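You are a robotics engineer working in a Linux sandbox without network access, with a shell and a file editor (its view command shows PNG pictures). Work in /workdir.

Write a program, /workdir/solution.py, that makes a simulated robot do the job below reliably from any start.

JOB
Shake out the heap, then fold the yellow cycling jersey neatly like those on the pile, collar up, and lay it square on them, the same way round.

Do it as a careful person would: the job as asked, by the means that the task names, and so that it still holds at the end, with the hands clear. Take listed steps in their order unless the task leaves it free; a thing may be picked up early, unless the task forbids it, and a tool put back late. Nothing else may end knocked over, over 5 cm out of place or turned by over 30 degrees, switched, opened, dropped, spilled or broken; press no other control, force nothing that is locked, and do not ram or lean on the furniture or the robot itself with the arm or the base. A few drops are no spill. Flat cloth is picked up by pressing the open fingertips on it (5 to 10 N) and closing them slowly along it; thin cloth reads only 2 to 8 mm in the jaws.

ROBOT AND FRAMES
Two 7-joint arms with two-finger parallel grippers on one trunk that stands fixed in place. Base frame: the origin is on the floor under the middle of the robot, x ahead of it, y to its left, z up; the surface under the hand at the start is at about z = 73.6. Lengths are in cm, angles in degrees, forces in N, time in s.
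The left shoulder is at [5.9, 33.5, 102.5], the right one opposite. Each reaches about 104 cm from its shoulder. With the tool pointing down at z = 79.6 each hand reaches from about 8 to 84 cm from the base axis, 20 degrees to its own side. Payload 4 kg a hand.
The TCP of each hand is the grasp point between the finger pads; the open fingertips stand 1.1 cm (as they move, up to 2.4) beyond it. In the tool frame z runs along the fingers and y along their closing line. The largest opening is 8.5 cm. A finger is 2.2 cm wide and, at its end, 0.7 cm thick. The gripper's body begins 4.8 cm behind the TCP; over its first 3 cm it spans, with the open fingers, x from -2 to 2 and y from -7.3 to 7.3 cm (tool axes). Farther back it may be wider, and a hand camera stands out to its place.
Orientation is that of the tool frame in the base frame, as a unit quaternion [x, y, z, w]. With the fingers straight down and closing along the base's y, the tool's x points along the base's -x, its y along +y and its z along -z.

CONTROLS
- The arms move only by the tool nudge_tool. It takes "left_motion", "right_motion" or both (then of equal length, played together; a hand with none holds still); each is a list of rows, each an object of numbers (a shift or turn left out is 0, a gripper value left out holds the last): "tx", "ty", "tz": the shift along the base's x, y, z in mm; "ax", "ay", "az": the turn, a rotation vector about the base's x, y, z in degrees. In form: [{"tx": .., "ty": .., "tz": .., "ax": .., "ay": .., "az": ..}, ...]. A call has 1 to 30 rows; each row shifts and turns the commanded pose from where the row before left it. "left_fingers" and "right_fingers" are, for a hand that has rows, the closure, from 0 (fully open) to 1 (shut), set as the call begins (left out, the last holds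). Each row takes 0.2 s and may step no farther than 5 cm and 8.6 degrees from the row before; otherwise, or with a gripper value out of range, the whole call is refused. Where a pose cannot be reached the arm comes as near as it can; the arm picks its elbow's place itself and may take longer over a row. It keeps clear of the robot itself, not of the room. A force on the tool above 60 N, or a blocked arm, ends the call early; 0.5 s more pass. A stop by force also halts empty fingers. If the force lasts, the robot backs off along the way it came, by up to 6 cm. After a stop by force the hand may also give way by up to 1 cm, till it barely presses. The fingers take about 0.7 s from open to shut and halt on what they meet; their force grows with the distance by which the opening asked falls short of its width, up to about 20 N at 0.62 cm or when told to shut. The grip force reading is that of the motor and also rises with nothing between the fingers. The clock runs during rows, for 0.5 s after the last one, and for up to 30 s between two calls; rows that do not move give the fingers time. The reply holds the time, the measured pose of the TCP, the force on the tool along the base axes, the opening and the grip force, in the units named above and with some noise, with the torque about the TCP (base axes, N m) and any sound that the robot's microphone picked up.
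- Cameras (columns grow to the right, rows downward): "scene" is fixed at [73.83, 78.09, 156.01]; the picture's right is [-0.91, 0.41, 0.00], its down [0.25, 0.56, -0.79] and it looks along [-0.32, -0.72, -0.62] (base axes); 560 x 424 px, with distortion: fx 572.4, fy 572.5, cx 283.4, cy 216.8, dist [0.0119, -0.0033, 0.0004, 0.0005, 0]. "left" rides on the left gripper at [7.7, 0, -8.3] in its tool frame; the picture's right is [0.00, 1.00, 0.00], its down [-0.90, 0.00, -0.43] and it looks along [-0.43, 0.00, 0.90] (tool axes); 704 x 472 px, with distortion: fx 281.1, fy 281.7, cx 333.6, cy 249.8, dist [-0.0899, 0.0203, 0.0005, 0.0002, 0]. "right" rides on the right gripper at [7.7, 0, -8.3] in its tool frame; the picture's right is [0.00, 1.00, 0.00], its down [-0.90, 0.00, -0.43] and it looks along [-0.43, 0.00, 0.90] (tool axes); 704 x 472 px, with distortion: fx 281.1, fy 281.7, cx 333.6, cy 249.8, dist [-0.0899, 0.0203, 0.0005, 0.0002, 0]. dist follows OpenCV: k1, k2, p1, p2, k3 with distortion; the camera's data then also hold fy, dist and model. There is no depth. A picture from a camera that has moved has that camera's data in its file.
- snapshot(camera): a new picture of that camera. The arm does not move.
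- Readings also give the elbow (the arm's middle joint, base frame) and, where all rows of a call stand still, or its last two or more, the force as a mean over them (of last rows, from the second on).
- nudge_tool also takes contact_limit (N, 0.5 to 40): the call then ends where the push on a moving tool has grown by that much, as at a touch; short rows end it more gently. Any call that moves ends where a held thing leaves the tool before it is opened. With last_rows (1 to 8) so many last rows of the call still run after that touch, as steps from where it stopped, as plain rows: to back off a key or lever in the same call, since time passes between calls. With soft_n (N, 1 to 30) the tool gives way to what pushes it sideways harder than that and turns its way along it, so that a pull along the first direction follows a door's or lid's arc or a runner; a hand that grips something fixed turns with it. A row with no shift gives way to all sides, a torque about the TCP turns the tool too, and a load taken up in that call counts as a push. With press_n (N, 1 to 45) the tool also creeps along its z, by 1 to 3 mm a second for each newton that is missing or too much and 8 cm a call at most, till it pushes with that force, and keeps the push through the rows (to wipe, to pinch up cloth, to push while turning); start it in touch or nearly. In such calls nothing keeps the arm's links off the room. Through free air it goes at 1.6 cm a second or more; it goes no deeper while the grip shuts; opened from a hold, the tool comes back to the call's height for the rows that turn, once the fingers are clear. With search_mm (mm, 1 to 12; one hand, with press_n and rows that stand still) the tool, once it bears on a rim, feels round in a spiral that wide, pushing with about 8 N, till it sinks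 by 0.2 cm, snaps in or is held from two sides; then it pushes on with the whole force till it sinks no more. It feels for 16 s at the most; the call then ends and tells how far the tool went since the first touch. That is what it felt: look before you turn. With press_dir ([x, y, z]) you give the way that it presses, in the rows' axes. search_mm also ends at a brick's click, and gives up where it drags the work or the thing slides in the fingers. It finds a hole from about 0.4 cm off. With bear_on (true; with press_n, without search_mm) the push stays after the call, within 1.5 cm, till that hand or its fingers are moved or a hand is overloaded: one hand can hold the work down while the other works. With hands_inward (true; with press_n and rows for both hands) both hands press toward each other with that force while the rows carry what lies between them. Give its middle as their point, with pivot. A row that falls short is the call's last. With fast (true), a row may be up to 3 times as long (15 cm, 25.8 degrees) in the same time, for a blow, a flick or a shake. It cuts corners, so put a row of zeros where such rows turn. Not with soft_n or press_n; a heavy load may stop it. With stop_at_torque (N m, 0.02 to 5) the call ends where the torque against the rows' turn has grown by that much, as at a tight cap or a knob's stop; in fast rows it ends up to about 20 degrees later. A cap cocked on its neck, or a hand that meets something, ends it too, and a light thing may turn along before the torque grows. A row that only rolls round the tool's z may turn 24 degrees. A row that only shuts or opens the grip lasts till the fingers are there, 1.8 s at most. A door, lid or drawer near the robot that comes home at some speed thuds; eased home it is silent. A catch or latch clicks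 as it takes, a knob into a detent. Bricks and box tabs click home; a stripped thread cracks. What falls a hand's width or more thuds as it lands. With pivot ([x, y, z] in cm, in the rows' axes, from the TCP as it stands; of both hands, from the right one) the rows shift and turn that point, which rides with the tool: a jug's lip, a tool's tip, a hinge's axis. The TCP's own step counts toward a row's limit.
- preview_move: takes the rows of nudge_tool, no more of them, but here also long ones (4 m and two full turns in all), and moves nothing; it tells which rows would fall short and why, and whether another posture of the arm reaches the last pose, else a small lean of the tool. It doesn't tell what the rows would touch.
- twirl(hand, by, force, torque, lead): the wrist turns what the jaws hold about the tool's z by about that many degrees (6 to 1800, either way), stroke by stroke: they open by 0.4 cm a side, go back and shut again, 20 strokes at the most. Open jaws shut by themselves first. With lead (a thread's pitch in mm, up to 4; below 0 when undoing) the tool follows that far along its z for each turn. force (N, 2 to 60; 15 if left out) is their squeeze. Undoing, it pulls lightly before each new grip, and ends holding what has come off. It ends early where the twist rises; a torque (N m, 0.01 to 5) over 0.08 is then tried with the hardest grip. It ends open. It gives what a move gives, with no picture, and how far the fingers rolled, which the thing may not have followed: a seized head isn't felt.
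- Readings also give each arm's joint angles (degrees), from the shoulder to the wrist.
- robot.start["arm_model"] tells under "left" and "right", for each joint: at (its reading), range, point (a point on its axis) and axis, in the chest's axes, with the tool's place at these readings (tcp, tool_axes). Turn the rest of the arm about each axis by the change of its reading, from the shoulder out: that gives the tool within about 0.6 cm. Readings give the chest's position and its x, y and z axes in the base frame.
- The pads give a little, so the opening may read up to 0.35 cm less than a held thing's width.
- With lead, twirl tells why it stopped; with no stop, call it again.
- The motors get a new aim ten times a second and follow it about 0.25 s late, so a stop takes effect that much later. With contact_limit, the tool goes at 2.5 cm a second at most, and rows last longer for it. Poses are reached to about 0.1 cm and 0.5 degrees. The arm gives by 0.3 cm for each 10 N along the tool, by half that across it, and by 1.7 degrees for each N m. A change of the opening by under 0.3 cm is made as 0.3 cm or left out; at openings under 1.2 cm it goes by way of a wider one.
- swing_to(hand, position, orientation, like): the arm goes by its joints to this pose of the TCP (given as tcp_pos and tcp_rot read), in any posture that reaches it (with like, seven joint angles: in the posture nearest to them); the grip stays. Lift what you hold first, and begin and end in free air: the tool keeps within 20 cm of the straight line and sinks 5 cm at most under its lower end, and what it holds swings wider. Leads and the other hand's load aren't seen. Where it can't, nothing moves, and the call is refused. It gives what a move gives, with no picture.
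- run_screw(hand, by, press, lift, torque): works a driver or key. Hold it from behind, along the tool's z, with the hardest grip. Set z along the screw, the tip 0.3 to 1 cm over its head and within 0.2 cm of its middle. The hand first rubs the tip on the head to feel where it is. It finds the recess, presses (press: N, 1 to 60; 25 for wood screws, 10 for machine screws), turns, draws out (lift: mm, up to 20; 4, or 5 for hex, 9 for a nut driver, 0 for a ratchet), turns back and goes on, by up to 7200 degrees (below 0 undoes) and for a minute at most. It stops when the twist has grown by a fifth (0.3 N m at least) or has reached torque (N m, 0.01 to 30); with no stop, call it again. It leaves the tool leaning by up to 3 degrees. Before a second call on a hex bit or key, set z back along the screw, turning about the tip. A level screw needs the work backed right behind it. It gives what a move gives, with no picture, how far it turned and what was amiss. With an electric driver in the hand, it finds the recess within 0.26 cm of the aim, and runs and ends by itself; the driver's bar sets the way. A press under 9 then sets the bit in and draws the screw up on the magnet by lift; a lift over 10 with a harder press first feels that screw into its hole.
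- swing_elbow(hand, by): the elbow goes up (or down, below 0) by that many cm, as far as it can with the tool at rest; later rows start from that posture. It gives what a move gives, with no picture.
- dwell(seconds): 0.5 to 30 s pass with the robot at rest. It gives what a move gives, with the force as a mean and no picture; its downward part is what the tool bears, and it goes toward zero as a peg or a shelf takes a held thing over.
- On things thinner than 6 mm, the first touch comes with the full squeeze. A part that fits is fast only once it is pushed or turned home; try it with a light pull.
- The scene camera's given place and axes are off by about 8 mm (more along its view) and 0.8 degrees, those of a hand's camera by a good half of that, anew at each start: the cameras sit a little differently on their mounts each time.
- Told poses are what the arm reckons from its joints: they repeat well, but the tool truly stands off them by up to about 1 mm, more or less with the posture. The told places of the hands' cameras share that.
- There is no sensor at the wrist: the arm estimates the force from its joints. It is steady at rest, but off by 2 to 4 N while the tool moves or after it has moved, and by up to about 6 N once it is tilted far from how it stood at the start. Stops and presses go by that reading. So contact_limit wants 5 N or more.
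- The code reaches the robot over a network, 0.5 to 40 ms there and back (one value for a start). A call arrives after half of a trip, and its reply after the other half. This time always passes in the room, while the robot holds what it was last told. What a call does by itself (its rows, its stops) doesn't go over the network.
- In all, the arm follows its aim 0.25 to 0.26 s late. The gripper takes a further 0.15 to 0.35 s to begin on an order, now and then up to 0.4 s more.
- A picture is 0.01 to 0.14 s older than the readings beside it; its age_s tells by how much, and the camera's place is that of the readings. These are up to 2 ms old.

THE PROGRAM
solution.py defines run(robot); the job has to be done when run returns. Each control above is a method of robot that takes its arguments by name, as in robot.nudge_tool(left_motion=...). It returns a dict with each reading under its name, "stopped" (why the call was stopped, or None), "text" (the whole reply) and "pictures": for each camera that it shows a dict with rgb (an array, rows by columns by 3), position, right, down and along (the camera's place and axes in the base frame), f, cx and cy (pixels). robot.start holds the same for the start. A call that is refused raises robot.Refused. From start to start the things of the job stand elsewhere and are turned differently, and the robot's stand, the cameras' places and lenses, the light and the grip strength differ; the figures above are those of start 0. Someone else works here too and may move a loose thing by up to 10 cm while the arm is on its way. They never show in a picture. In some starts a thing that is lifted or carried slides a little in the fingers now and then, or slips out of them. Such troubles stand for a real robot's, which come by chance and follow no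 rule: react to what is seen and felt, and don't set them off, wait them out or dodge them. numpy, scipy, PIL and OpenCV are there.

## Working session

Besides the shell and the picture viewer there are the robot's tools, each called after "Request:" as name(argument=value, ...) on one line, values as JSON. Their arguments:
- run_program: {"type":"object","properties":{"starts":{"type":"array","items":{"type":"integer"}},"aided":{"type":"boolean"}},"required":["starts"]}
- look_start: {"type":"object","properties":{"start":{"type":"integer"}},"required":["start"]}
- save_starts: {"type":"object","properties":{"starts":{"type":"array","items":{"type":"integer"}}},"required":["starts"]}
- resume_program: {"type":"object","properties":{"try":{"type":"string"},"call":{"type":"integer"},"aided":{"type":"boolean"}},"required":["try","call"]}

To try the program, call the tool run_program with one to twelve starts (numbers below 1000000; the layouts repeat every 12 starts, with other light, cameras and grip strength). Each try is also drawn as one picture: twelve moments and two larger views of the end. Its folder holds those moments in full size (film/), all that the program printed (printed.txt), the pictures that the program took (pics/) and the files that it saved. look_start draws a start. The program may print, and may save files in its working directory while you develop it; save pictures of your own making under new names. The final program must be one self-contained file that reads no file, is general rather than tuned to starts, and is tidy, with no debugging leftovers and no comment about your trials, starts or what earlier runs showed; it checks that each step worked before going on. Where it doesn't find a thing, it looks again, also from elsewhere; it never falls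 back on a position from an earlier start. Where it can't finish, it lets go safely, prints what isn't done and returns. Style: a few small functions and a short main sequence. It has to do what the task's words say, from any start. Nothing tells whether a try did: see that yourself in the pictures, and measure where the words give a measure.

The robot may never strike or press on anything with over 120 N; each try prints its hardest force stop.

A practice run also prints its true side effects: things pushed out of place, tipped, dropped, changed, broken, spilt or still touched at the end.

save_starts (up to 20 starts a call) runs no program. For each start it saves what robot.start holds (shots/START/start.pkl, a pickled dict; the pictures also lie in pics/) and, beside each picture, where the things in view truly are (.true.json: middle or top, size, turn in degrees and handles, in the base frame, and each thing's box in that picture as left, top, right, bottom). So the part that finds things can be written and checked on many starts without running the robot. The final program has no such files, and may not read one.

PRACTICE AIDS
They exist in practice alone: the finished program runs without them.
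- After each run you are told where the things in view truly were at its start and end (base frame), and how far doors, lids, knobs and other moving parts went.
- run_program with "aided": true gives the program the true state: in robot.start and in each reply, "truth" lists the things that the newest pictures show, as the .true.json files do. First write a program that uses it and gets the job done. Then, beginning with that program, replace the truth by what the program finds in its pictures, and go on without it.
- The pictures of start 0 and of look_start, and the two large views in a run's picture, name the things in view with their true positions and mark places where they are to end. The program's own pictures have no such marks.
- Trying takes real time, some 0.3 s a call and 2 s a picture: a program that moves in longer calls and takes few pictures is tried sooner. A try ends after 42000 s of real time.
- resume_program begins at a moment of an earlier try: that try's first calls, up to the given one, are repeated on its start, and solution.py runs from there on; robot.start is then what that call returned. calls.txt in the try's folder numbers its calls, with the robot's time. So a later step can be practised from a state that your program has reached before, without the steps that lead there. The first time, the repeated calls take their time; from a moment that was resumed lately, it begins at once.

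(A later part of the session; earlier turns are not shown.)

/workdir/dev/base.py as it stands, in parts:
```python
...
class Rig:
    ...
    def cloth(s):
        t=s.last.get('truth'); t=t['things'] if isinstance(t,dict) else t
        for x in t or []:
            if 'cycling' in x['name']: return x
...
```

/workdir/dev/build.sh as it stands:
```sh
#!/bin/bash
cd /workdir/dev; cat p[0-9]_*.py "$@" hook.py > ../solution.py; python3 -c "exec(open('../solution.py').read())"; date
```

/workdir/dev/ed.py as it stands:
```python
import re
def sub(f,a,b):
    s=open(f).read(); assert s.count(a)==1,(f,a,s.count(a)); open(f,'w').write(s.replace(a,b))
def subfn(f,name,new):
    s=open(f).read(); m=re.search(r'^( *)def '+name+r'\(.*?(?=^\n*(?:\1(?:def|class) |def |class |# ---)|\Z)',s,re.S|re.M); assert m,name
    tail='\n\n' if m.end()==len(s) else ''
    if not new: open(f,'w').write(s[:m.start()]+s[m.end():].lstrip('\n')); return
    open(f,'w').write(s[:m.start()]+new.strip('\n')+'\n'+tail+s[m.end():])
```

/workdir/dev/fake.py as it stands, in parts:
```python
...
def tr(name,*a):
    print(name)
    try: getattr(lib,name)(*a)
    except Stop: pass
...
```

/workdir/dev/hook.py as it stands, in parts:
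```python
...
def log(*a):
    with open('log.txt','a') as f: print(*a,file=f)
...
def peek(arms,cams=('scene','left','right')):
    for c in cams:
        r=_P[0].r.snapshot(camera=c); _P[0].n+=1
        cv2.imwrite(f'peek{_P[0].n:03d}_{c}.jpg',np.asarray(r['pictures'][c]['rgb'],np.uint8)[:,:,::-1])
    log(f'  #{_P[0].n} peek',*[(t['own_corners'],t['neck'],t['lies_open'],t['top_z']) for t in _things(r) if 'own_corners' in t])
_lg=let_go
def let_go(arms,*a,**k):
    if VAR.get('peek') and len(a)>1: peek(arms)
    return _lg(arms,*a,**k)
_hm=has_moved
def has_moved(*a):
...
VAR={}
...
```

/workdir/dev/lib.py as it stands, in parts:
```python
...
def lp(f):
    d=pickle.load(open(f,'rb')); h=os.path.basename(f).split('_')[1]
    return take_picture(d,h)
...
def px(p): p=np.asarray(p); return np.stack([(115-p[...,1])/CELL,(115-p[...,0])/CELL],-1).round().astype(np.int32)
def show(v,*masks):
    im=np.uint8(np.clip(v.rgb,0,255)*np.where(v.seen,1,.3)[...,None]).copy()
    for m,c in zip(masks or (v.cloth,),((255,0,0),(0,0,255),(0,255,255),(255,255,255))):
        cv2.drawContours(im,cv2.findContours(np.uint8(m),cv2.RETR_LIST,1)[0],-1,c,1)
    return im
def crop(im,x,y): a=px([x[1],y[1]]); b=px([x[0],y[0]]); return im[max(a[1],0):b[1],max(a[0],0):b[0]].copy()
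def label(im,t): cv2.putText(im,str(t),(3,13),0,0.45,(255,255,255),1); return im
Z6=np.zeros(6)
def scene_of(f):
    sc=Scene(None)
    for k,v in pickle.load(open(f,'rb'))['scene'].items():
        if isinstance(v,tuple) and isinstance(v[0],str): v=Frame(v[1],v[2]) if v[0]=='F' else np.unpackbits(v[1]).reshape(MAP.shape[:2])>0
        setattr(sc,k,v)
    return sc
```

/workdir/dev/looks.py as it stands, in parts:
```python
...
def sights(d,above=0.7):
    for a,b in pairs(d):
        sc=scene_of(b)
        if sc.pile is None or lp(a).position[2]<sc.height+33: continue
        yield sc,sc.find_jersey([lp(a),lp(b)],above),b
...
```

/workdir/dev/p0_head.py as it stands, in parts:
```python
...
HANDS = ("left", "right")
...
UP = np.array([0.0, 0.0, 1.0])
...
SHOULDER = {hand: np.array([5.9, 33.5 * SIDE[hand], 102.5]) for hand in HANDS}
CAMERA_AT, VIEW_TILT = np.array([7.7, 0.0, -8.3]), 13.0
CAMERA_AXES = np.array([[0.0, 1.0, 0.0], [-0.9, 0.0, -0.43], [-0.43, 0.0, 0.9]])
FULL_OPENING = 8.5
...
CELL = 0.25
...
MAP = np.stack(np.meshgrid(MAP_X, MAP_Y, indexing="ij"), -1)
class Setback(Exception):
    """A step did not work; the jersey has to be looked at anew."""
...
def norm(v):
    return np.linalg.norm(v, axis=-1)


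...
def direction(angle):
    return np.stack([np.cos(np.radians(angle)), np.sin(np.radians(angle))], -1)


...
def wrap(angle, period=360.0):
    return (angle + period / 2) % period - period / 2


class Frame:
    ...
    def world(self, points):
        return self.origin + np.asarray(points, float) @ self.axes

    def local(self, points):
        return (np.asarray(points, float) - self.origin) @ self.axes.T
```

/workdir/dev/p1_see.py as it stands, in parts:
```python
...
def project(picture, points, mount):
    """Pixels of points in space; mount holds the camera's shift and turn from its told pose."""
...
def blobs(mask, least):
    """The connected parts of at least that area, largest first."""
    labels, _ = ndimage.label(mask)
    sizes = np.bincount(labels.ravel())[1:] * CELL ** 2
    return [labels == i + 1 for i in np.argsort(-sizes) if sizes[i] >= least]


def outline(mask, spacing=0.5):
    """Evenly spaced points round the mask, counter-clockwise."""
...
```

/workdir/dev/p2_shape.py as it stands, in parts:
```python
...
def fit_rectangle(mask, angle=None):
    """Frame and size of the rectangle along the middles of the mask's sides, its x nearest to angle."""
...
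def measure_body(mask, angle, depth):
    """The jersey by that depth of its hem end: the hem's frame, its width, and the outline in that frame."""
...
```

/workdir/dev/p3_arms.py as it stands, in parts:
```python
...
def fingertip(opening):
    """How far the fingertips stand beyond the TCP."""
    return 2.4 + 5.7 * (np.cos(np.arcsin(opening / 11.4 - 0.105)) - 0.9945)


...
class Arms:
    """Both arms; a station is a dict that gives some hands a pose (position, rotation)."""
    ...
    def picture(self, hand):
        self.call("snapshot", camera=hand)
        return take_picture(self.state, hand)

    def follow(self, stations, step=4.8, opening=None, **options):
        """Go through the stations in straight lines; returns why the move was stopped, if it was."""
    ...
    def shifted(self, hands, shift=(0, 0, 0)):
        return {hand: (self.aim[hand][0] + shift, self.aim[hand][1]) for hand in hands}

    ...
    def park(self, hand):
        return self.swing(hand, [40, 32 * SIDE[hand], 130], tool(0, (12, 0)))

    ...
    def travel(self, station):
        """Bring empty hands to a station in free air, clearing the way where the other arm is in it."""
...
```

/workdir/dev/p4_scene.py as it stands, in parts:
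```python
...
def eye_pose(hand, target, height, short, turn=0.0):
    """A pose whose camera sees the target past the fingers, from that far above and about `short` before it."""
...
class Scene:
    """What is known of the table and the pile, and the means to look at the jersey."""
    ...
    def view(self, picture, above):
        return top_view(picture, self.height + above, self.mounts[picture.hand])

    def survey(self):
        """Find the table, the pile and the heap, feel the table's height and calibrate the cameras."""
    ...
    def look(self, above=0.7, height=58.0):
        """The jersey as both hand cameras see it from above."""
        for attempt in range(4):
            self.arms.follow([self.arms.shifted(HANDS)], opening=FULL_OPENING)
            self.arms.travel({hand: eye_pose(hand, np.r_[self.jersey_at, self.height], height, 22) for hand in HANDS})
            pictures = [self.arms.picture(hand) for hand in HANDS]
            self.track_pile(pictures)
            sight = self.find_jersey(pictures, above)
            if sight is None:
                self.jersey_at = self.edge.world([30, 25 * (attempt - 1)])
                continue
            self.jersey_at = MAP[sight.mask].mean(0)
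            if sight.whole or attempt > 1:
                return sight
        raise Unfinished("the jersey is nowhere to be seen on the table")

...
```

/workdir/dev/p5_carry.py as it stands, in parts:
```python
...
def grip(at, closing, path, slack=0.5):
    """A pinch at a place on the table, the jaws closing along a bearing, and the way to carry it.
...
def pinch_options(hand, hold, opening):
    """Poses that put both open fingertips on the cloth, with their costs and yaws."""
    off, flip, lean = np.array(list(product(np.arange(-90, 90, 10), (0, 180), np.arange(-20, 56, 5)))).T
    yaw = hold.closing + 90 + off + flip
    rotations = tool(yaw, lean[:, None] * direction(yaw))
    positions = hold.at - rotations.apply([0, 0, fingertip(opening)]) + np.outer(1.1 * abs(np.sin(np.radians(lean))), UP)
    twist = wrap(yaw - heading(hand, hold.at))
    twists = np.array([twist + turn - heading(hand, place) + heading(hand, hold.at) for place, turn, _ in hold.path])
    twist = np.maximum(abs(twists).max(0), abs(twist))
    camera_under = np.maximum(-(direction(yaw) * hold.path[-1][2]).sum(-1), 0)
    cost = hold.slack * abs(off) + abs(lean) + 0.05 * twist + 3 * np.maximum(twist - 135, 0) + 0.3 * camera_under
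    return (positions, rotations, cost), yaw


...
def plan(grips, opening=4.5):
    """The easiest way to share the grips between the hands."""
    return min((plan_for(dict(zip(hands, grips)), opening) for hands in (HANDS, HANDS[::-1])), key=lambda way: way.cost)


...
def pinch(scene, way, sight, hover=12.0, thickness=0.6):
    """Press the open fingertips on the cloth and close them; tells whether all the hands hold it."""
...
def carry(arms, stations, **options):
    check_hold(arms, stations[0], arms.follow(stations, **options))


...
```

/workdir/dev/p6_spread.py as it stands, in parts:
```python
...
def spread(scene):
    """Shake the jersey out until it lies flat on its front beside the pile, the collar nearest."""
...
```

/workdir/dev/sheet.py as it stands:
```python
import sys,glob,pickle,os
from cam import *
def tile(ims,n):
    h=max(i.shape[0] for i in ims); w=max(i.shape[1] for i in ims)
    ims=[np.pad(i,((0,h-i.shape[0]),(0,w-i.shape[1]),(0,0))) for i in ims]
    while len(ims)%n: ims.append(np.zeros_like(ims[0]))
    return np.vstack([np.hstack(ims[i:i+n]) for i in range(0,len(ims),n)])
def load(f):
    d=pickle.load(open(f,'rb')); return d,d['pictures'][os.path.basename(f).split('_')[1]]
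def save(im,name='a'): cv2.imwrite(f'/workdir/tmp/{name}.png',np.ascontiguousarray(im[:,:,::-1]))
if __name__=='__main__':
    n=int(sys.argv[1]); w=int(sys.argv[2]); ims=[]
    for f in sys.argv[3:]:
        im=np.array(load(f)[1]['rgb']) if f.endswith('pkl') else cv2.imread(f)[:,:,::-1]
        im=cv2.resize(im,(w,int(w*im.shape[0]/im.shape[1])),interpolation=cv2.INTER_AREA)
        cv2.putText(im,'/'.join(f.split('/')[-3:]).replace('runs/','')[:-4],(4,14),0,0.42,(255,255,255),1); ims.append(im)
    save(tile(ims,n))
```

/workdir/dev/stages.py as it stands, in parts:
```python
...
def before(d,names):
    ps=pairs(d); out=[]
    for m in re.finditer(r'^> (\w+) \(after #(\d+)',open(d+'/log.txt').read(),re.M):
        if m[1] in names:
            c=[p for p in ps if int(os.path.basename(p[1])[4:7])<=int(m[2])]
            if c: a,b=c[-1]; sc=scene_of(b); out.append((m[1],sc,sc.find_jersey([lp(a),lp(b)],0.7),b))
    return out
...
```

View /workdir/tmp/a.png

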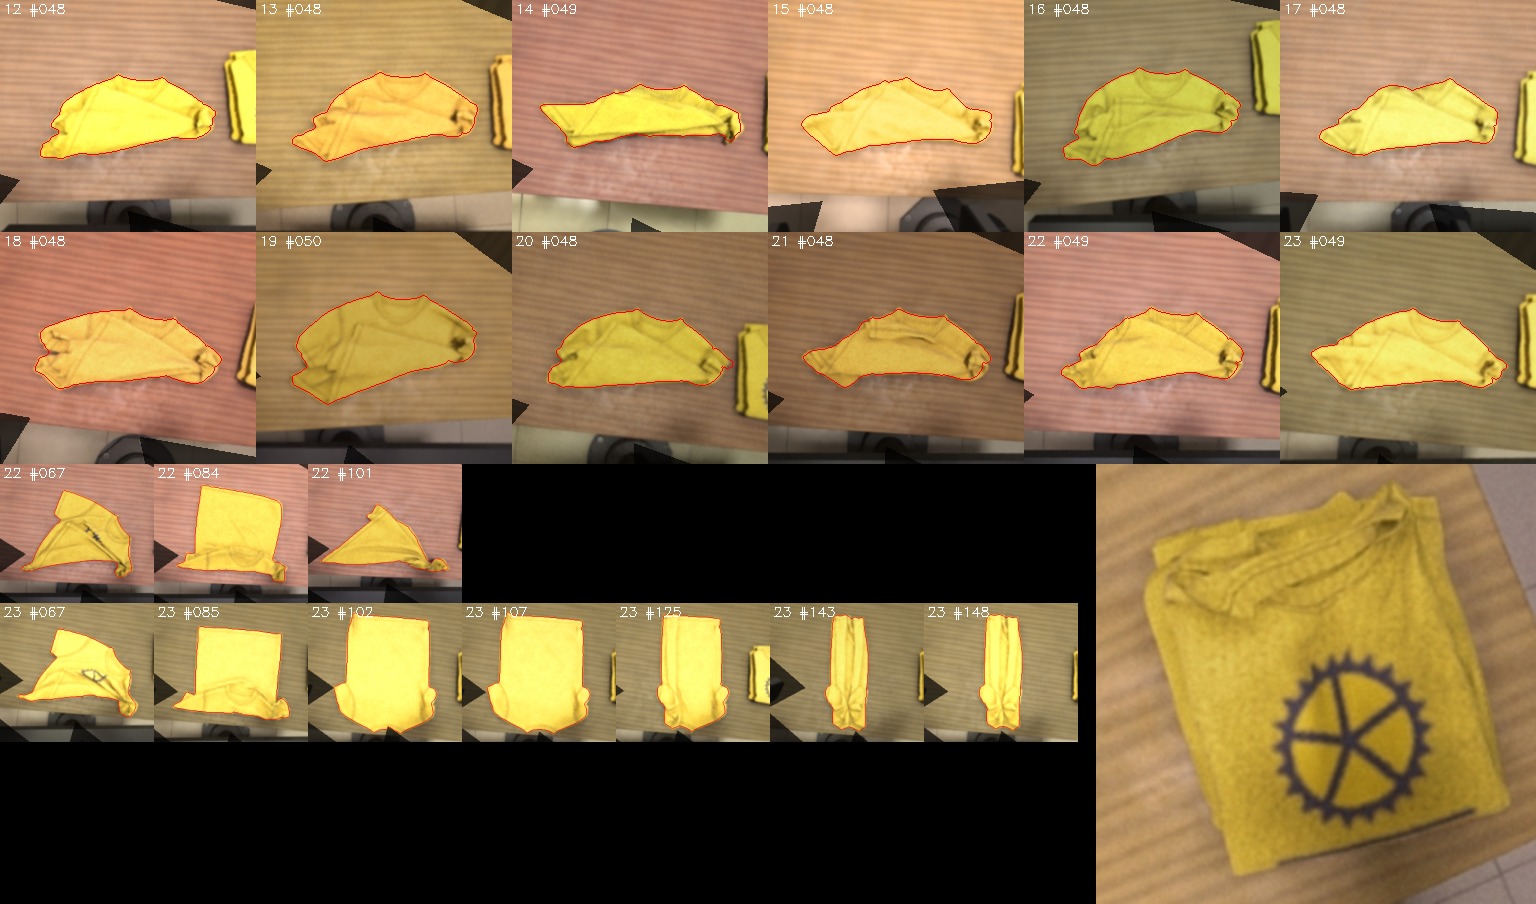

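```bash
cd /workdir/dev; cat > p7_fold.py <<'E'
# ---------------------------------------------------------------- folding

def fold_grip(scene, at, closing, toward, reach, rest, tilt):
    """A grip that carries a place along the bearing `toward`, over a crease that lies `reach` away."""
    path = []
    for share in np.linspace(0, 1, 7)[1:]:
        back, up = reach * direction(180 * share)
        place = np.r_[at + (reach - back) * direction(toward), scene.height + 0.7 * up + rest * np.sqrt(share)]
        path.append((place, 0, -tilt * share * direction(toward)))
    return grip(np.r_[at, scene.height], closing, path, 1.5)


def take_hold(scene, sight, choose, **options):
    """Pinch the jersey in the way that choose makes of a sight, looking anew as long as that fails."""
    for _ in range(VAR.get("tries", 4)):
        way = choose(sight)
        if pinch(scene, way, sight, **options):
            return way
        sight = scene.look()
    raise Setback("the jersey could not be pinched")


def fold_side(scene, sight, side, flap):
    """Fold one side, sleeve and all, onto the back."""
    opening, depth, tilt, rest = VAR["side"][side]

    def choose(sight):
        hem, width, ring = measure_body(sight.mask, scene.edge.angle, scene.size[0])
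        ring[:, 1] *= side
        corner = np.array([-2.2, ring[abs(ring[:, 0] + 2.2) < 1, 1].max()])
        upper = ring[ring[:, 0] < -1.2 * scene.size[0]]
        sleeve = upper[upper[:, 1] > upper[:, 1].max() - 0.8].mean(0)
        return plan([fold_grip(scene, hem.world([along, side * (out - depth + opening / 2)]), hem.angle + 90,
                               hem.angle - 90 * side, out - depth - width / 2 + flap, rest, tilt)
                     for along, out in (corner, sleeve)], opening)

    way = take_hold(scene, sight, choose)
    peek(scene.arms)
    carry(scene.arms, way.stations[1:], step=3)
    peek(scene.arms)
    let_go(scene.arms, HANDS, 2.5)
    return scene.look()


def fold_in_half(scene, sight):
    """Fold the hem end over onto the shoulders."""
    opening, inset, hinge, rest = VAR["half"]

    def choose(sight):
        hem, width, ring = measure_body(sight.mask, scene.edge.angle, 1.7 * scene.size[0])
        reach, sides = -ring[:, 0].min() / 2 - hinge, ring[abs(ring[:, 0] + 2) < 1, 1]
        return plan([fold_grip(scene, hem.world([-1.8, across]), hem.angle + 90, hem.angle + 180, reach, rest, 45)
                     for across in (sides.max() - inset, sides.min() + inset)], opening)

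    way = take_hold(scene, sight, choose, thickness=0.9)
    carry(scene.arms, way.stations[1:4], step=3.5)
    peek(scene.arms)
    carry(scene.arms, way.stations[4:], step=3.5)
    peek(scene.arms)
    let_go(scene.arms, HANDS, 3)
    scene.jersey_at = scene.jersey_at - scene.size[0] / 2 * scene.edge.axes[0]
    return scene.look(1.2)


def stack(scene, sight):
    """Lift the folded jersey by its fold and lay it over onto the pile, which brings its front up."""
    opening, depth, inset = VAR["stack"]

    def choose(sight):
        packet, size = fit_rectangle(sight.mask, scene.edge.angle)
        reach, turn, top = size[0] - depth, wrap(scene.pile.angle - packet.angle), scene.emblem[2]
        grips = []
        for across in (size[1] / 2 - inset, inset - size[1] / 2):
            at = packet.world([size[0] / 2 - depth + opening / 2, across])
            end = scene.pile.world([depth - size[0] / 2, across])
            path = [(np.r_[at - back * reach * packet.axes[0], level + up * reach], 0, 0)
                    for back, up, level in ((0.15, 0.45, scene.height), (0.45, 0.85, scene.height), (0.6, 1, top + 6))]
            path += [(np.r_[end + ahead * reach * scene.pile.axes[0], top + 1.5 + up * reach], turn, 45 * (1 - min(up, 1)) * scene.pile.axes[0])
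                     for ahead, up in ((1.15, 1.25), (1.15, 0.95), (0.85, 0.85), (0.5, 0.72), (0.2, 0.45), (0.05, 0.2), (0, 0))]
            grips.append(grip(np.r_[at, scene.height], packet.angle, path, 1.5))
        return plan(grips, opening)

    way = take_hold(scene, sight, choose, thickness=1.0)
    carry(scene.arms, way.stations[1:3], step=3.5)
    peek(scene.arms)
    carry(scene.arms, way.stations[3:5], step=3.5)
    peek(scene.arms)
    carry(scene.arms, way.stations[5:8], step=2.5)
    peek(scene.arms)
    carry(scene.arms, way.stations[8:], step=2.5)
    peek(scene.arms)
    let_go(scene.arms, HANDS, opening)
    scene.arms.follow([scene.arms.shifted(HANDS)], opening=FULL_OPENING)
    scene.arms.park("left")
    for height, short in ((36, 0), (25, 25)):
        scene.arms.travel({"right": eye_pose("right", np.r_[scene.pile.origin, scene.height], height, short)})
        scene.arms.picture("right")


def run(robot):
    scene = Scene(Arms(robot))
    scene.survey()
    sight = spread(scene)
    flap = (measure_body(sight.mask, scene.edge.angle, scene.size[0])[1] - scene.size[1]) / 2
    for side in (1, -1):
        sight = fold_side(scene, sight, side, flap)
    stack(scene, fold_in_half(scene, sight))


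E
python3 - <<'E'
from ed import *
subfn('p5_carry.py','let_go','''
def let_go(arms, hands, opening=4.5):
    """Open the jaws and draw the hands off the cloth."""
    arms.follow([arms.shifted(hands)], opening=opening)
    clear = {hand: (arms.aim[hand][0] - arms.aim[hand][1].apply(4 * UP), arms.aim[hand][1]) for hand in hands}
    arms.follow([clear, {hand: (position + 9 * UP, rotation) for hand, (position, rotation) in clear.items()}])
''')
sub('hook.py','''_lg=let_go
def let_go(arms,*a,**k):
    if VAR.get('peek') and len(a)>1: peek(arms)
    return _lg(arms,*a,**k)
''','')
sub('p4_scene.py','height, 22) for hand','height, 28) for hand')
E
cat > x2.py <<'E'
def variant(robot): return dict(ignore_moves=1,tries=2,side={1:(3,2.3,35,2.2),-1:(4,2.3,50,2.4)},half=(4.5,1.8,3.2,2.8),stack=(4,3,2.2))
def body(scene):
    sight=scene.look()
    flap = (measure_body(sight.mask, scene.edge.angle, scene.size[0])[1] - scene.size[1]) / 2
    for side in (1, -1):
        sight = fold_side(scene, sight, side, flap)
    stack(scene, fold_in_half(scene, sight))
E
python3 - <<'E'
from fake import *
from stages import before
lib.VAR=dict(side={1:(3,2.3,35,2.2),-1:(4,2.3,50,2.4)},half=(4.5,1.8,3.2,2.8),stack=(4,3,2.2))
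_,sc,si,f=before('../runs/010_start12',['fold_side'])[0]
hem,w,ring=measure_body(si.mask,sc.edge.angle,sc.size[0])
for side in (1,-1): tr('fold_side',sc,si,side,6.5)
si.mask&=abs(hem.local(MAP)[...,1])<10.5; tr('fold_in_half',sc,si)
si.mask&=hem.local(MAP)[...,0]<-24; tr('stack',sc,si)
E
python3 res.py x2.py 010_start12:99
```

```text
fold_side
  cost 88 {'left': [71.2, 32.7], 'right': [38.2, 34.4]}
      l [70, 33, 76] z=[19, 1] yaw=3 d=54 | r [38, 34, 76] z=[9, 4] yaw=23 d=71 |
      l [71, 28, 80] z=[0, 12] yaw=3 d=67 | r [39, 26, 83] z=[0, 18] yaw=22 d=61 |
      l [71, 24, 78] z=[6, 28] yaw=1 d=67 | r [39, 18, 78] z=[0, 34] yaw=19 d=47 |
fold_side
  cost 33 {'left': [73.0, 0.5], 'right': [40.1, -3.7]}
      l [72, 1, 76] z=[15, 1] yaw=3 d=67 | r [40, -4, 76] z=[0, 0] yaw=3 d=46 |
      l [73, 5, 80] z=[6, -23] yaw=4 d=66 | r [40, 3, 82] z=[0, -23] yaw=3 d=60 |
      l [72, 10, 77] z=[11, -42] yaw=7 d=61 | r [39, 10, 78] z=[11, -33] yaw=6 d=67 |
fold_in_half
  cost 57 {'left': [72.1, 25.5], 'right': [73.0, 8.3]}
      l [72, 25, 76] z=[0, 0] yaw=3 d=67 | r [72, 8, 76] z=[24, 1] yaw=3 d=67 |
      l [51, 24, 92] z=[23, 0] yaw=3 d=38 | r [52, 7, 92] z=[23, 0] yaw=3 d=55 |
      l [31, 23, 79] z=[-6, 12] yaw=4 d=34 | r [30, 6, 78] z=[38, 0] yaw=4 d=40 |
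stack
  cost 53 {'left': [48.7, 23.7], 'right': [49.7, 7.4]}
      l [49, 24, 76] z=[1, -10] yaw=-87 d=43 | r [50, 7, 76] z=[0, 0] yaw=-87 d=60 |
      l [63, -13, 99] z=[17, -12] yaw=-90 d=67 | r [65, -29, 99] z=[0, 0] yaw=-88 d=65 |
      l [40, -14, 80] z=[42, 0] yaw=-89 d=49 | r [42, -30, 81] z=[6, 0] yaw=-88 d=35 |
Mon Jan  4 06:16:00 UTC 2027
```

Request:
resume_program(try="010_start12", call=99, aided=true)

```text
start 12: the program ran to its end; ended at 429 s after 120 calls; force stops 0; side effects: none; picture: runs/011_start12/film.png
truly, at the start (base frame, cm): yellow cycling jersey middle [53.4, 10.8, 77.1], its own corners (two of the hem, then the upper outer ends) [[54.0, 4.3, 73.7], [50.9, 10.6, 73.7], [57.4, 20.7, 73.7], [57.8, 12.1, 73.7]], the middle of its top edge [55.9, 11.7, 81.2], 17% lying open; folded yellow jersey middle [50.5, -21.5, 76.7], turned -86.0 degrees; folded yellow jersey middle [51.4, -20.9, 74.6], turned -89.0 degrees
truly, at the end (base frame, cm): yellow cycling jersey middle [51.3, -21.4, 79.4], its own corners (two of the hem, then the upper outer ends) [[57.2, -8.9, 76.7], [58.4, -23.5, 77.9], [53.4, -28.9, 79.0], [53.3, -15.5, 78.8]], the middle of its top edge [61.6, -21.0, 78.0], 25% lying open; folded yellow jersey middle [50.5, -21.4, 76.7], turned -86.0 degrees; folded yellow jersey middle [51.4, -20.8, 74.6], turned -88.0 degrees
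```

```bash
cd /workdir/dev; cat > rep.py <<'E'
"""rep.py DIR : stage top views, final pictures and cropped peeks of one try"""
from lib import *
from looks import sights
d='../runs/'+sys.argv[1]; ims=[]; S=int(os.environ.get('S',330))
for sc,si,f in list(sights(d))[eval('slice('+os.environ.get('SL','None')+')')]:
    if si is None: continue
    p=MAP[si.mask]; x,y=(p.min(0)+p.max(0))/2; W=np.ptp(p,axis=0).max()/2+3
    v=min(si.views,key=lambda v:v.rgb[si.mask&v.seen].mean()+1000*(~v.seen[si.mask]).mean())
    fr,size=fit_rectangle(si.mask,sc.edge.angle); im=show(v,si.mask&False); im[::20,::20]=0
    ims.append(label(cv2.resize(crop(im,(x-W,x+W),(y-W,y+W)),(S,S),interpolation=cv2.INTER_CUBIC),f'#{os.path.basename(f)[4:7]} {size.round(1)} {fr.angle:.0f}'))
for f in sorted(glob.glob(d+'/snap*'))[-2:]:
    p=lp(f); sc=scene_of(f); c=project(p,np.r_[sc.pile.origin,sc.height+5],Z6)
    ims.append(cv2.resize(cv2.getRectSubPix(p.rgb,(300,300),tuple(c.tolist())),(S,S)))
if len(sys.argv)>2:
  for f in sorted(glob.glob(d+'/peek*')):
    if f.split('_')[-1][0] in sys.argv[2]:
        im=cv2.imread(f)[:,:,::-1]; im=im[60:400,165:505] if 'scene' not in f else im[:,60:484]
        ims.append(label(cv2.resize(im,(S,S),interpolation=cv2.INTER_AREA),os.path.basename(f)[4:-4]))
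save(tile(ims,int(os.environ.get('C',6))))
E
python3 rep.py 011_start12 lr; grep -A2 "nudge_tool.*ion': \([5-9]\|1[0-9]\)}\|fingers': 1.0" ../runs/011_start12/log.txt | grep -v "^--" | cut -c1-82 | paste - - - | sed 's/  */ /g; s/nudge_tool[^\t]*//; s/q=[^\t]*//g'
```

```text
 #111 [1154s t=277.8] 	 left: [70.57, 32.5, 76.3] w=0.36 F=[-0.1, -2.0, 8.0] 	 right: [37.94, 34.25, 76.43] w=0.44 F=[1.2, -2.3, 7.9] 
 #115 [1216s t=281.6] 	 left: [71.15, 23.12, 77.3] w=0.32 F=[2.1, -0.1, 0.2] 	 right: [38.91, 17.34, 76.94] w=0.44 F=[1.8, -1.4, 4.8] 
 #142 [1316s t=314.1] 	 left: [72.75, 1.07, 76.29] w=0.24 F=[-0.4, 0.4, 7.9] 	 right: [40.6, -3.41, 76.51] w=0.44 F=[1.0, 3.8, 10.1] 
 #146 [1396s t=317.7] 	 left: [71.92, 10.91, 76.87] w=0.24 F=[-3.0, -1.8, 0.9] 	 right: [39.39, 10.54, 77.64] w=0.44 F=[-1.0, -0.7, -0.8] 
 #173 [1571s t=357.2] 	 left: [72.94, 24.11, 76.39] w=0.68 F=[0.4, -4.3, 7.2] 	 right: [72.74, 7.45, 76.48] w=0.53 F=[-2.9, -0.5, 7.9] 
 #174 [1613s t=359.8] 	 left: [51.12, 23.66, 91.49] w=0.68 F=[0.5, -8.2, 0.9] 	 right: [51.86, 6.09, 91.25] w=0.53 F=[0.0, 5.2, -0.5] 
 #178 [1661s t=363.0] 	 left: [31.68, 22.0, 78.04] w=0.68 F=[2.3, -6.7, 1.2] 	 right: [30.79, 5.19, 77.39] w=0.53 F=[-2.2, 2.7, 1.8] 
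 #195 [1834s t=397.4] 	 left: [46.65, 22.65, 76.94] w=0.56 F=[1.0, -1.5, 9.1] 	 right: [46.98, 5.69, 76.74] w=0.65 F=[1.4, -1.2, 8.9] 
 #196 [1895s t=399.9] 	 left: [38.86, 22.33, 89.81] w=0.53 F=[0.2, -2.0, 0.8] 	 right: [39.24, 4.92, 89.82] w=0.59 F=[-0.2, 1.4, 0.1] 
 #200 [1965s t=404.6] 	 left: [61.92, -12.07, 101.57] w=0.53 F=[-0.4, -2.9, 0.3] 	 right: [62.95, -29.65, 101.81] w=0.59 F=[-0.8, 0.7, 1.5] 
 #204 [2016s t=407.7] 	 left: [51.06, -12.97, 92.66] w=0.53 F=[-0.1, -1.8, 1.1] 	 right: [51.59, -30.39, 92.83] w=0.59 F=[0.9, 0.3, -0.5] 
 #208 [2064s t=410.3] 	 left: [41.58, -13.52, 80.3] w=0.48 F=[0.0, -2.5, 6.8] 	 right: [43.59, -30.5, 81.27] w=0.59 F=[1.1, -3.5, 11.4] 
```

View /workdir/tmp/a.png

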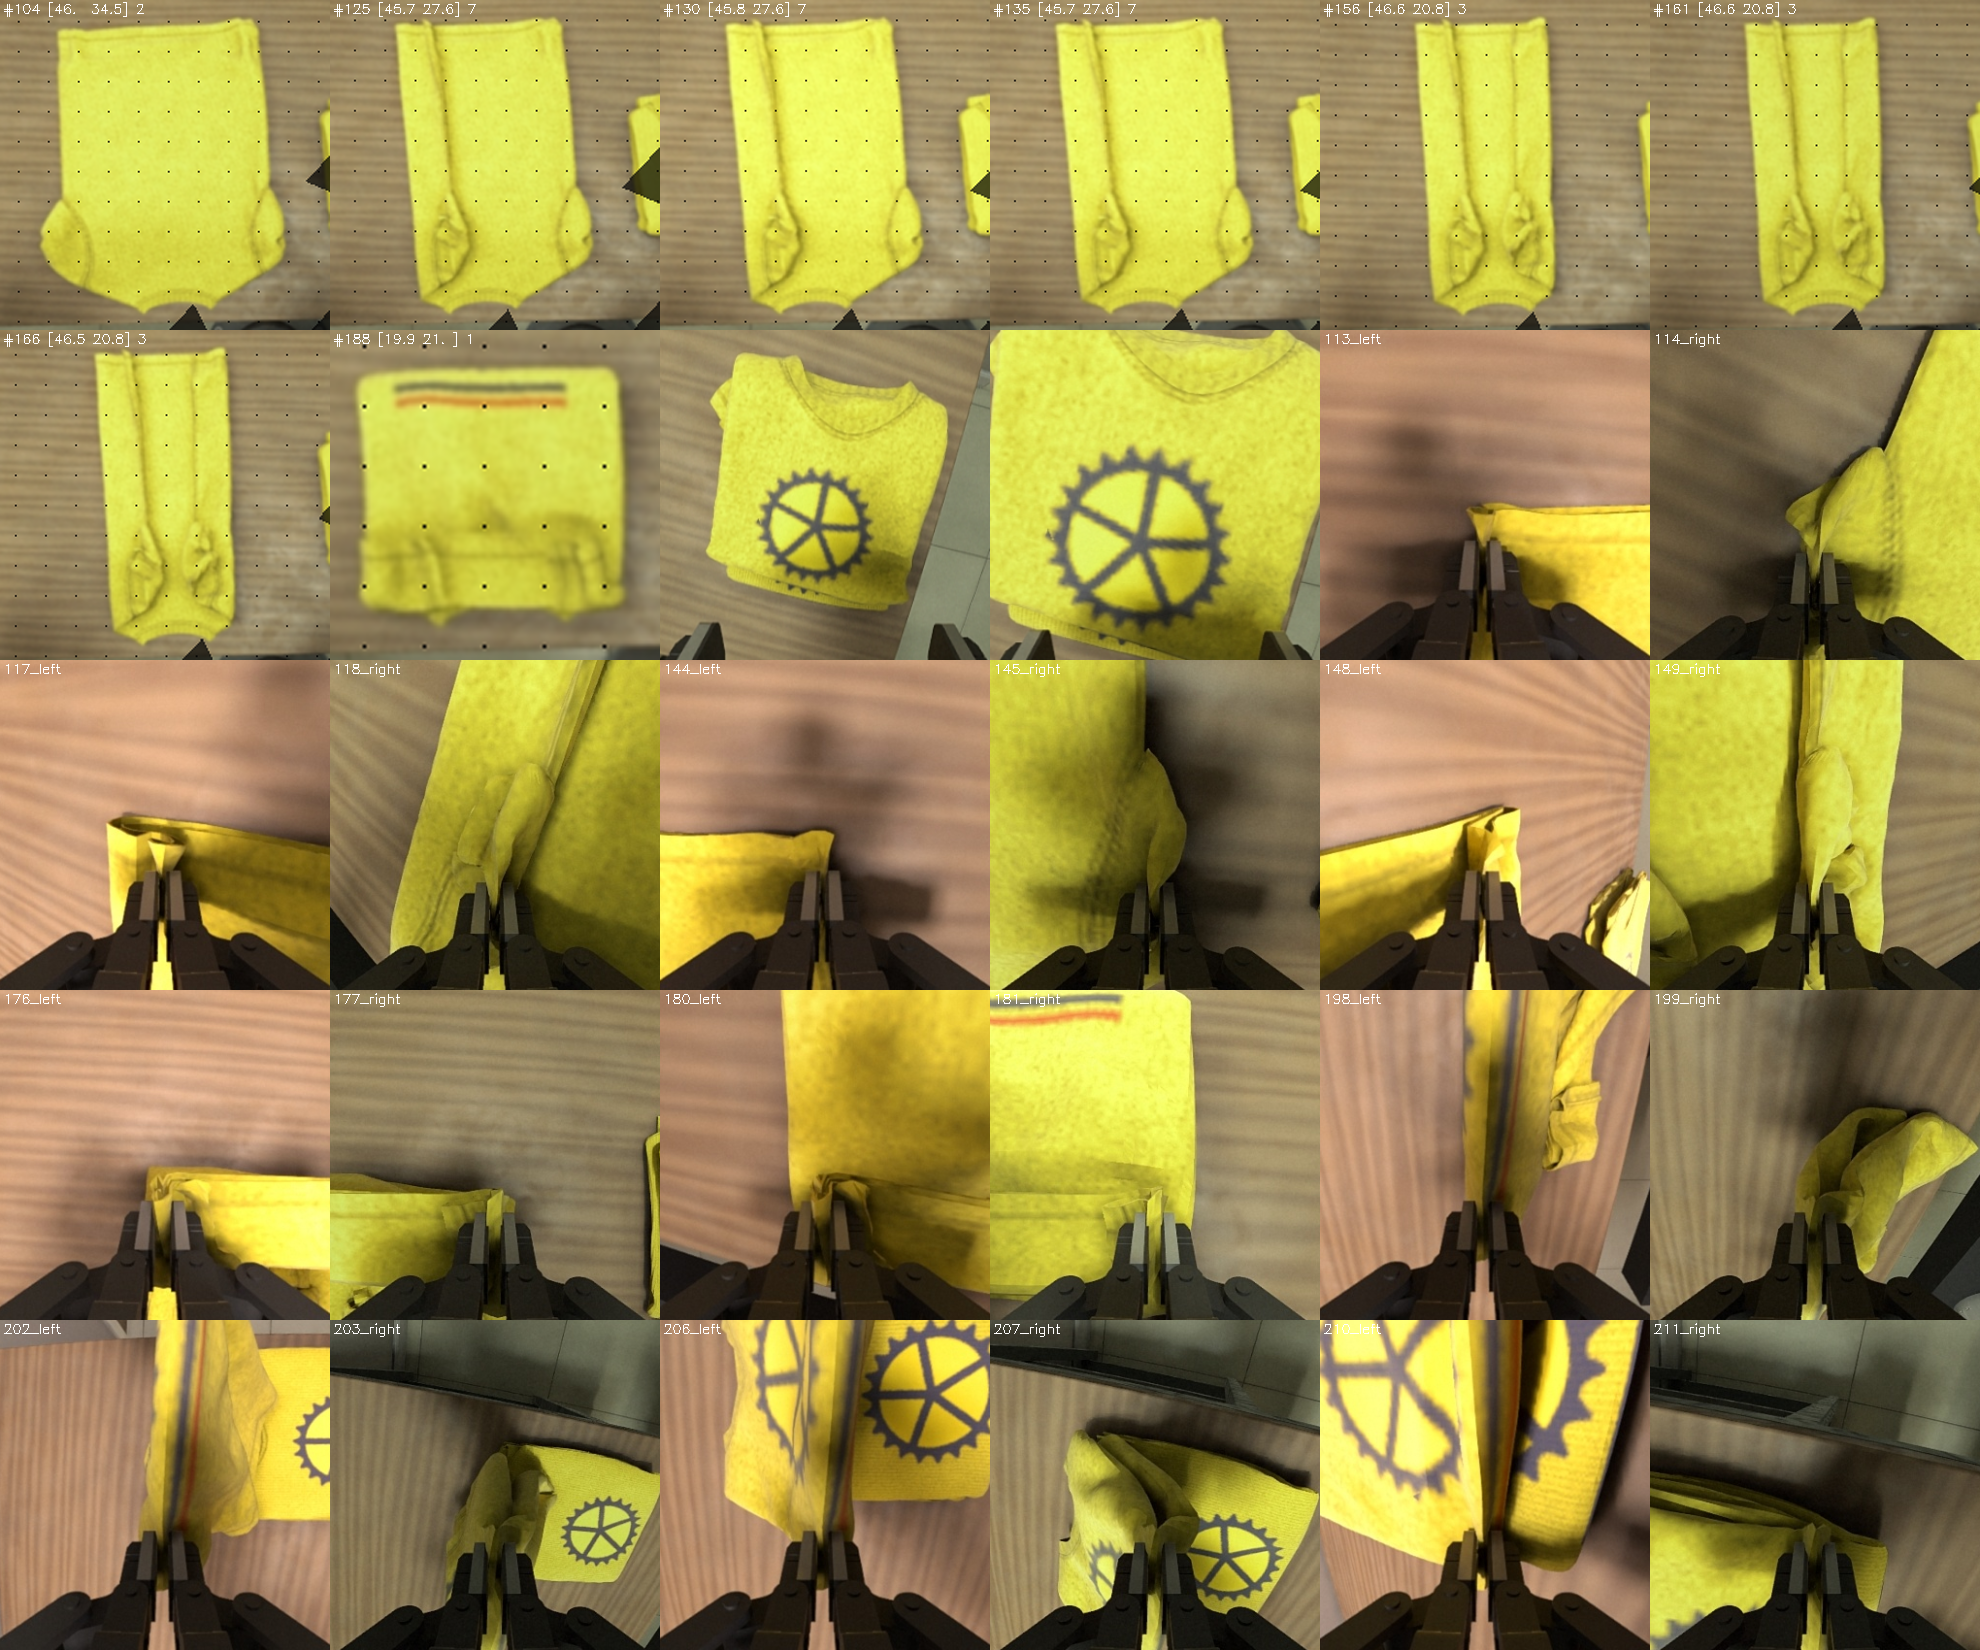

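```bash
cd /workdir/dev; cat > fin.py <<'E'
from lib import *
def final(f,k=3,up=0.5):
    sc=scene_of(f); v=sc.view(lp(f),sc.emblem[2]-sc.height+up); x,y=sc.pile.origin
    m=min(blobs(v.cloth,50),key=lambda b:norm(MAP[b]-sc.pile.origin).min()); r=sc.pile.local(outline(m))
    im=show(v,m&False); im=cv2.resize(crop(im,(x-18,x+18),(y-18,y+18)),None,fx=k,fy=k,interpolation=cv2.INTER_CUBIC); o=px([x+18,y+18])
    c=sc.pile.world(np.array([[1,1],[1,-1],[-1,-1],[-1,1]])*sc.size/2); c=(np.stack([(115-c[:,1])/CELL,(115-c[:,0])/CELL],-1)-o+.5)*k
    cv2.polylines(im,[np.int32(c)],True,(0,0,255),1)
    return label(im,f"{f.split('/')[-2][:3]}/{f.split('/')[-2][9:]} x{r[:,0].min():.1f}..{r[:,0].max():.1f} y{r[:,1].min():.1f}..{r[:,1].max():.1f}")
if __name__=='__main__':
    d='../runs/'+sys.argv[1]
    ims=[final(sorted(glob.glob(d+'/snap*'))[-2]),final(sorted(glob.glob('../runs/010_start12/snap*'))[11],up=-1)]
    ims+=[cv2.imread(f)[:,60:492,::-1] for f in sorted(glob.glob(d+'/peek*scene*'))[-6:]]
    save(tile(ims,4))
E
python3 fin.py 011_start12; grep "peek\|snap right" ../runs/011_start12/log.txt | tail -12 | cut -c1-170
```

```text
  #166 snap right ([[74.9, 21.9, 75.7], [74.9, 10.3, 74.9], [40.8, 6.4, 76.0], [39.9, 20.4, 76.2]], [28.5, 13.6, 73.8], 0.56, 77.4)
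  #170 snap right ([[74.9, 21.9, 75.7], [74.9, 10.3, 74.9], [40.8, 6.4, 76.0], [39.9, 20.4, 76.2]], [28.5, 13.6, 73.8], 0.56, 77.4)
  #177 peek ([[53.6, 23.2, 90.0], [54.0, 7.7, 89.6], [40.8, 6.4, 76.1], [40.1, 20.4, 76.2]], [28.5, 13.7, 73.8], 0.31, 91.6)
  #181 peek ([[33.4, 22.3, 75.6], [33.4, 6.8, 76.5], [38.1, 6.1, 75.1], [38.4, 20.6, 75.1]], [28.4, 13.7, 73.7], 0.24, 77.8)
  #188 snap right ([[33.3, 20.1, 77.2], [33.1, 8.5, 76.9], [38.1, 6.2, 75.2], [38.4, 20.5, 75.1]], [28.5, 13.7, 73.7], 0.24, 78.6)
  #192 snap right ([[33.3, 20.1, 77.2], [33.1, 8.5, 76.9], [38.1, 6.2, 75.2], [38.4, 20.5, 75.1]], [28.5, 13.7, 73.7], 0.24, 78.6)
  #199 peek ([[32.7, 19.1, 78.2], [25.5, 8.6, 73.7], [35.2, 6.2, 78.4], [36.9, 20.0, 79.5]], [30.1, 13.4, 73.7], 0.15, 90.0)
  #203 peek ([[57.8, -9.7, 76.0], [58.2, -23.5, 77.9], [61.1, -28.3, 88.4], [61.5, -15.2, 89.0]], [66.0, -21.1, 80.3], 0.13, 101.7)
  #207 peek ([[57.4, -9.4, 76.2], [58.2, -23.5, 77.9], [56.8, -28.9, 81.8], [56.1, -15.4, 81.3]], [63.6, -21.3, 75.4], 0.17, 92.7)
  #211 peek ([[57.4, -9.0, 76.7], [58.4, -23.7, 77.9], [53.3, -29.0, 79.0], [53.4, -15.6, 78.8]], [61.5, -21.2, 78.2], 0.24, 82.3)
  #217 snap right ([[57.2, -8.9, 76.7], [58.4, -23.5, 77.9], [53.4, -28.9, 79.0], [53.3, -15.5, 78.8]], [61.6, -21.0, 78.0], 0.25, 82.3)
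  #219 snap right ([[57.2, -8.9, 76.7], [58.4, -23.5, 77.9], [53.4, -28.9, 79.0], [53.3, -15.5, 78.8]], [61.6, -21.0, 78.0], 0.25, 82.3)
```

View /workdir/tmp/a.png

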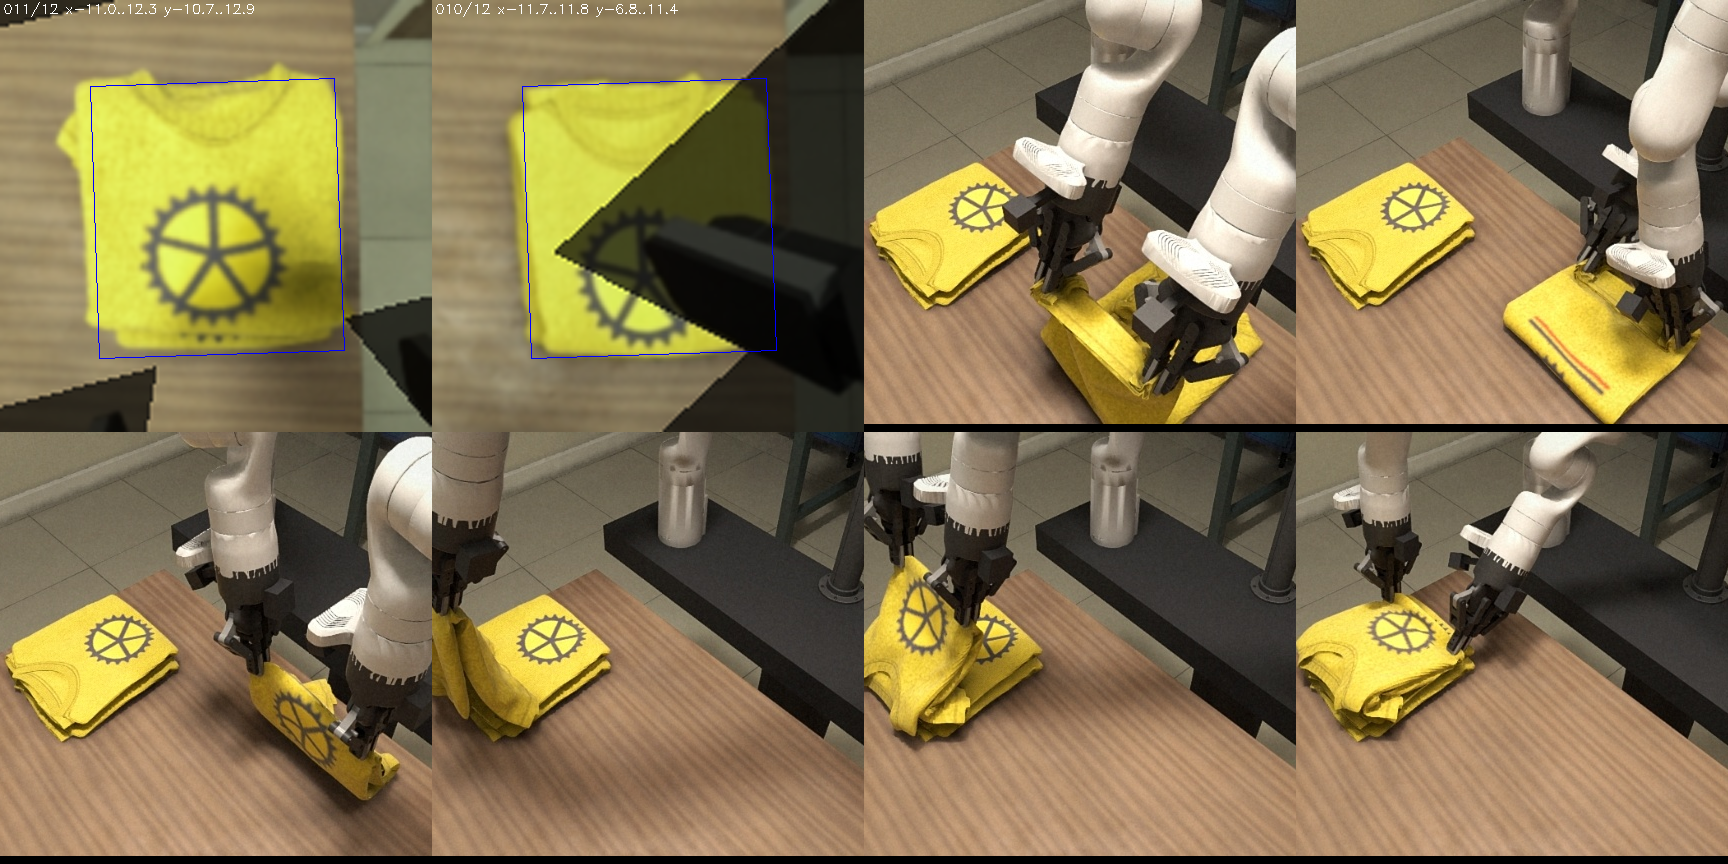

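```bash
cd /workdir/dev; python3 - <<'E'
from ed import *
sub('p0_head.py','-8.3]), 13.0','-8.3]), 9.0')
sub('p7_fold.py','''def fold_grip(scene, at, closing, toward, reach, rest, tilt):''','''def fold_grip(scene, at, closing, toward, reach, rest, tilt, give=0.0):''')
sub('p7_fold.py','np.r_[at + (reach - back)','np.r_[at + give + (reach - back)')
sub('p7_fold.py','''    opening, inset, hinge, rest = VAR["half"]''','''    opening, inset, hinge, rest, along, give = VAR["half"]''')
sub('p7_fold.py','''        return plan([fold_grip(scene, hem.world([-1.8, across]), hem.angle + 90, hem.angle + 180, reach, rest, 45)
''','''        return plan([fold_grip(scene, hem.world([ring[abs(ring[:, 1] - across) < 1, 0].max() - along, across]), hem.angle + 90, hem.angle + 180, reach, rest, 45,
                               -give * np.sign(across) * hem.axes[1])
''')
sub('p7_fold.py','((1.15, 1.25), (1.15, 0.95)','((1.12, 1.25), (1.12, 1.0)')
sub('p7_fold.py','(0.6, 1, top + 6)','(0.6, 1.25, top + 1.5)')
sub('p7_fold.py','top + 1.5 + up','top + 2.2 + up')
sub('p7_fold.py','end = scene.pile.world([depth - size[0] / 2, across])','end = scene.pile.world([depth - 1 - size[0] / 2, across])')
sub('p5_carry.py','''    positions = hold.at - rotations.apply([0, 0, fingertip(opening)]) + np.outer(1.1 * abs(np.sin(np.radians(lean))), UP)''',
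'''    touching = np.c_[-np.clip(lean / 20, -1.1, 1.1), 0 * lean, fingertip(opening) + 0 * lean]
    positions = hold.at - rotations.apply(touching)''')
E
cat > x2.py <<'E'
def variant(robot): return dict(ignore_moves=1,tries=2,half=(3.2,1.3,2.6,2.8,0.9,0.6),stack=(3.6,2.8,1.8))
def body(scene):
    stack(scene, fold_in_half(scene, scene.look()))
E
python3 res.py x2.py 011_start12:166
cat > mv.sh <<'E'
grep -A2 "nudge_tool.*ion': \([5-9]\|1[0-9]\)}\|fingers': 1.0" ../runs/$1/log.txt | grep -v "^--" | cut -c1-82 | paste - - - | sed 's/  */ /g; s/nudge_tool[^\t]*//; s/q=[^\t]*//g'; grep "peek" ../runs/$1/log.txt | grep -v VAR | cut -c1-160; grep -A3 "^!\|MOVED\|Trace" ../runs/$1/log.txt | cut -c1-200 | head -20
E
chmod +x mv.sh
```

```text
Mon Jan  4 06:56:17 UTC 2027
```

Request:
resume_program(try="011_start12", call=166, aided=true)

```text
start 12: the program ran to its end; ended at 424 s after 59 calls; force stops 0; side effects: none; picture: runs/012_start12/film.png
truly, at the start (base frame, cm): yellow cycling jersey middle [53.4, 10.8, 77.1], its own corners (two of the hem, then the upper outer ends) [[54.0, 4.3, 73.7], [50.9, 10.6, 73.7], [57.4, 20.7, 73.7], [57.8, 12.1, 73.7]], the middle of its top edge [55.9, 11.7, 81.2], 17% lying open; folded yellow jersey middle [50.5, -21.5, 76.7], turned -86.0 degrees; folded yellow jersey middle [51.4, -20.9, 74.6], turned -89.0 degrees
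truly, at the end (base frame, cm): yellow cycling jersey middle [50.5, -22.1, 79.0], its own corners (two of the hem, then the upper outer ends) [[61.6, -13.3, 78.2], [60.7, -32.9, 76.8], [53.1, -30.4, 78.8], [52.5, -15.3, 78.6]], the middle of its top edge [62.6, -21.3, 77.4], 30% lying open; folded yellow jersey middle [50.5, -21.5, 76.7], turned -86.0 degrees; folded yellow jersey middle [51.4, -20.9, 74.6], turned -89.0 degrees
```

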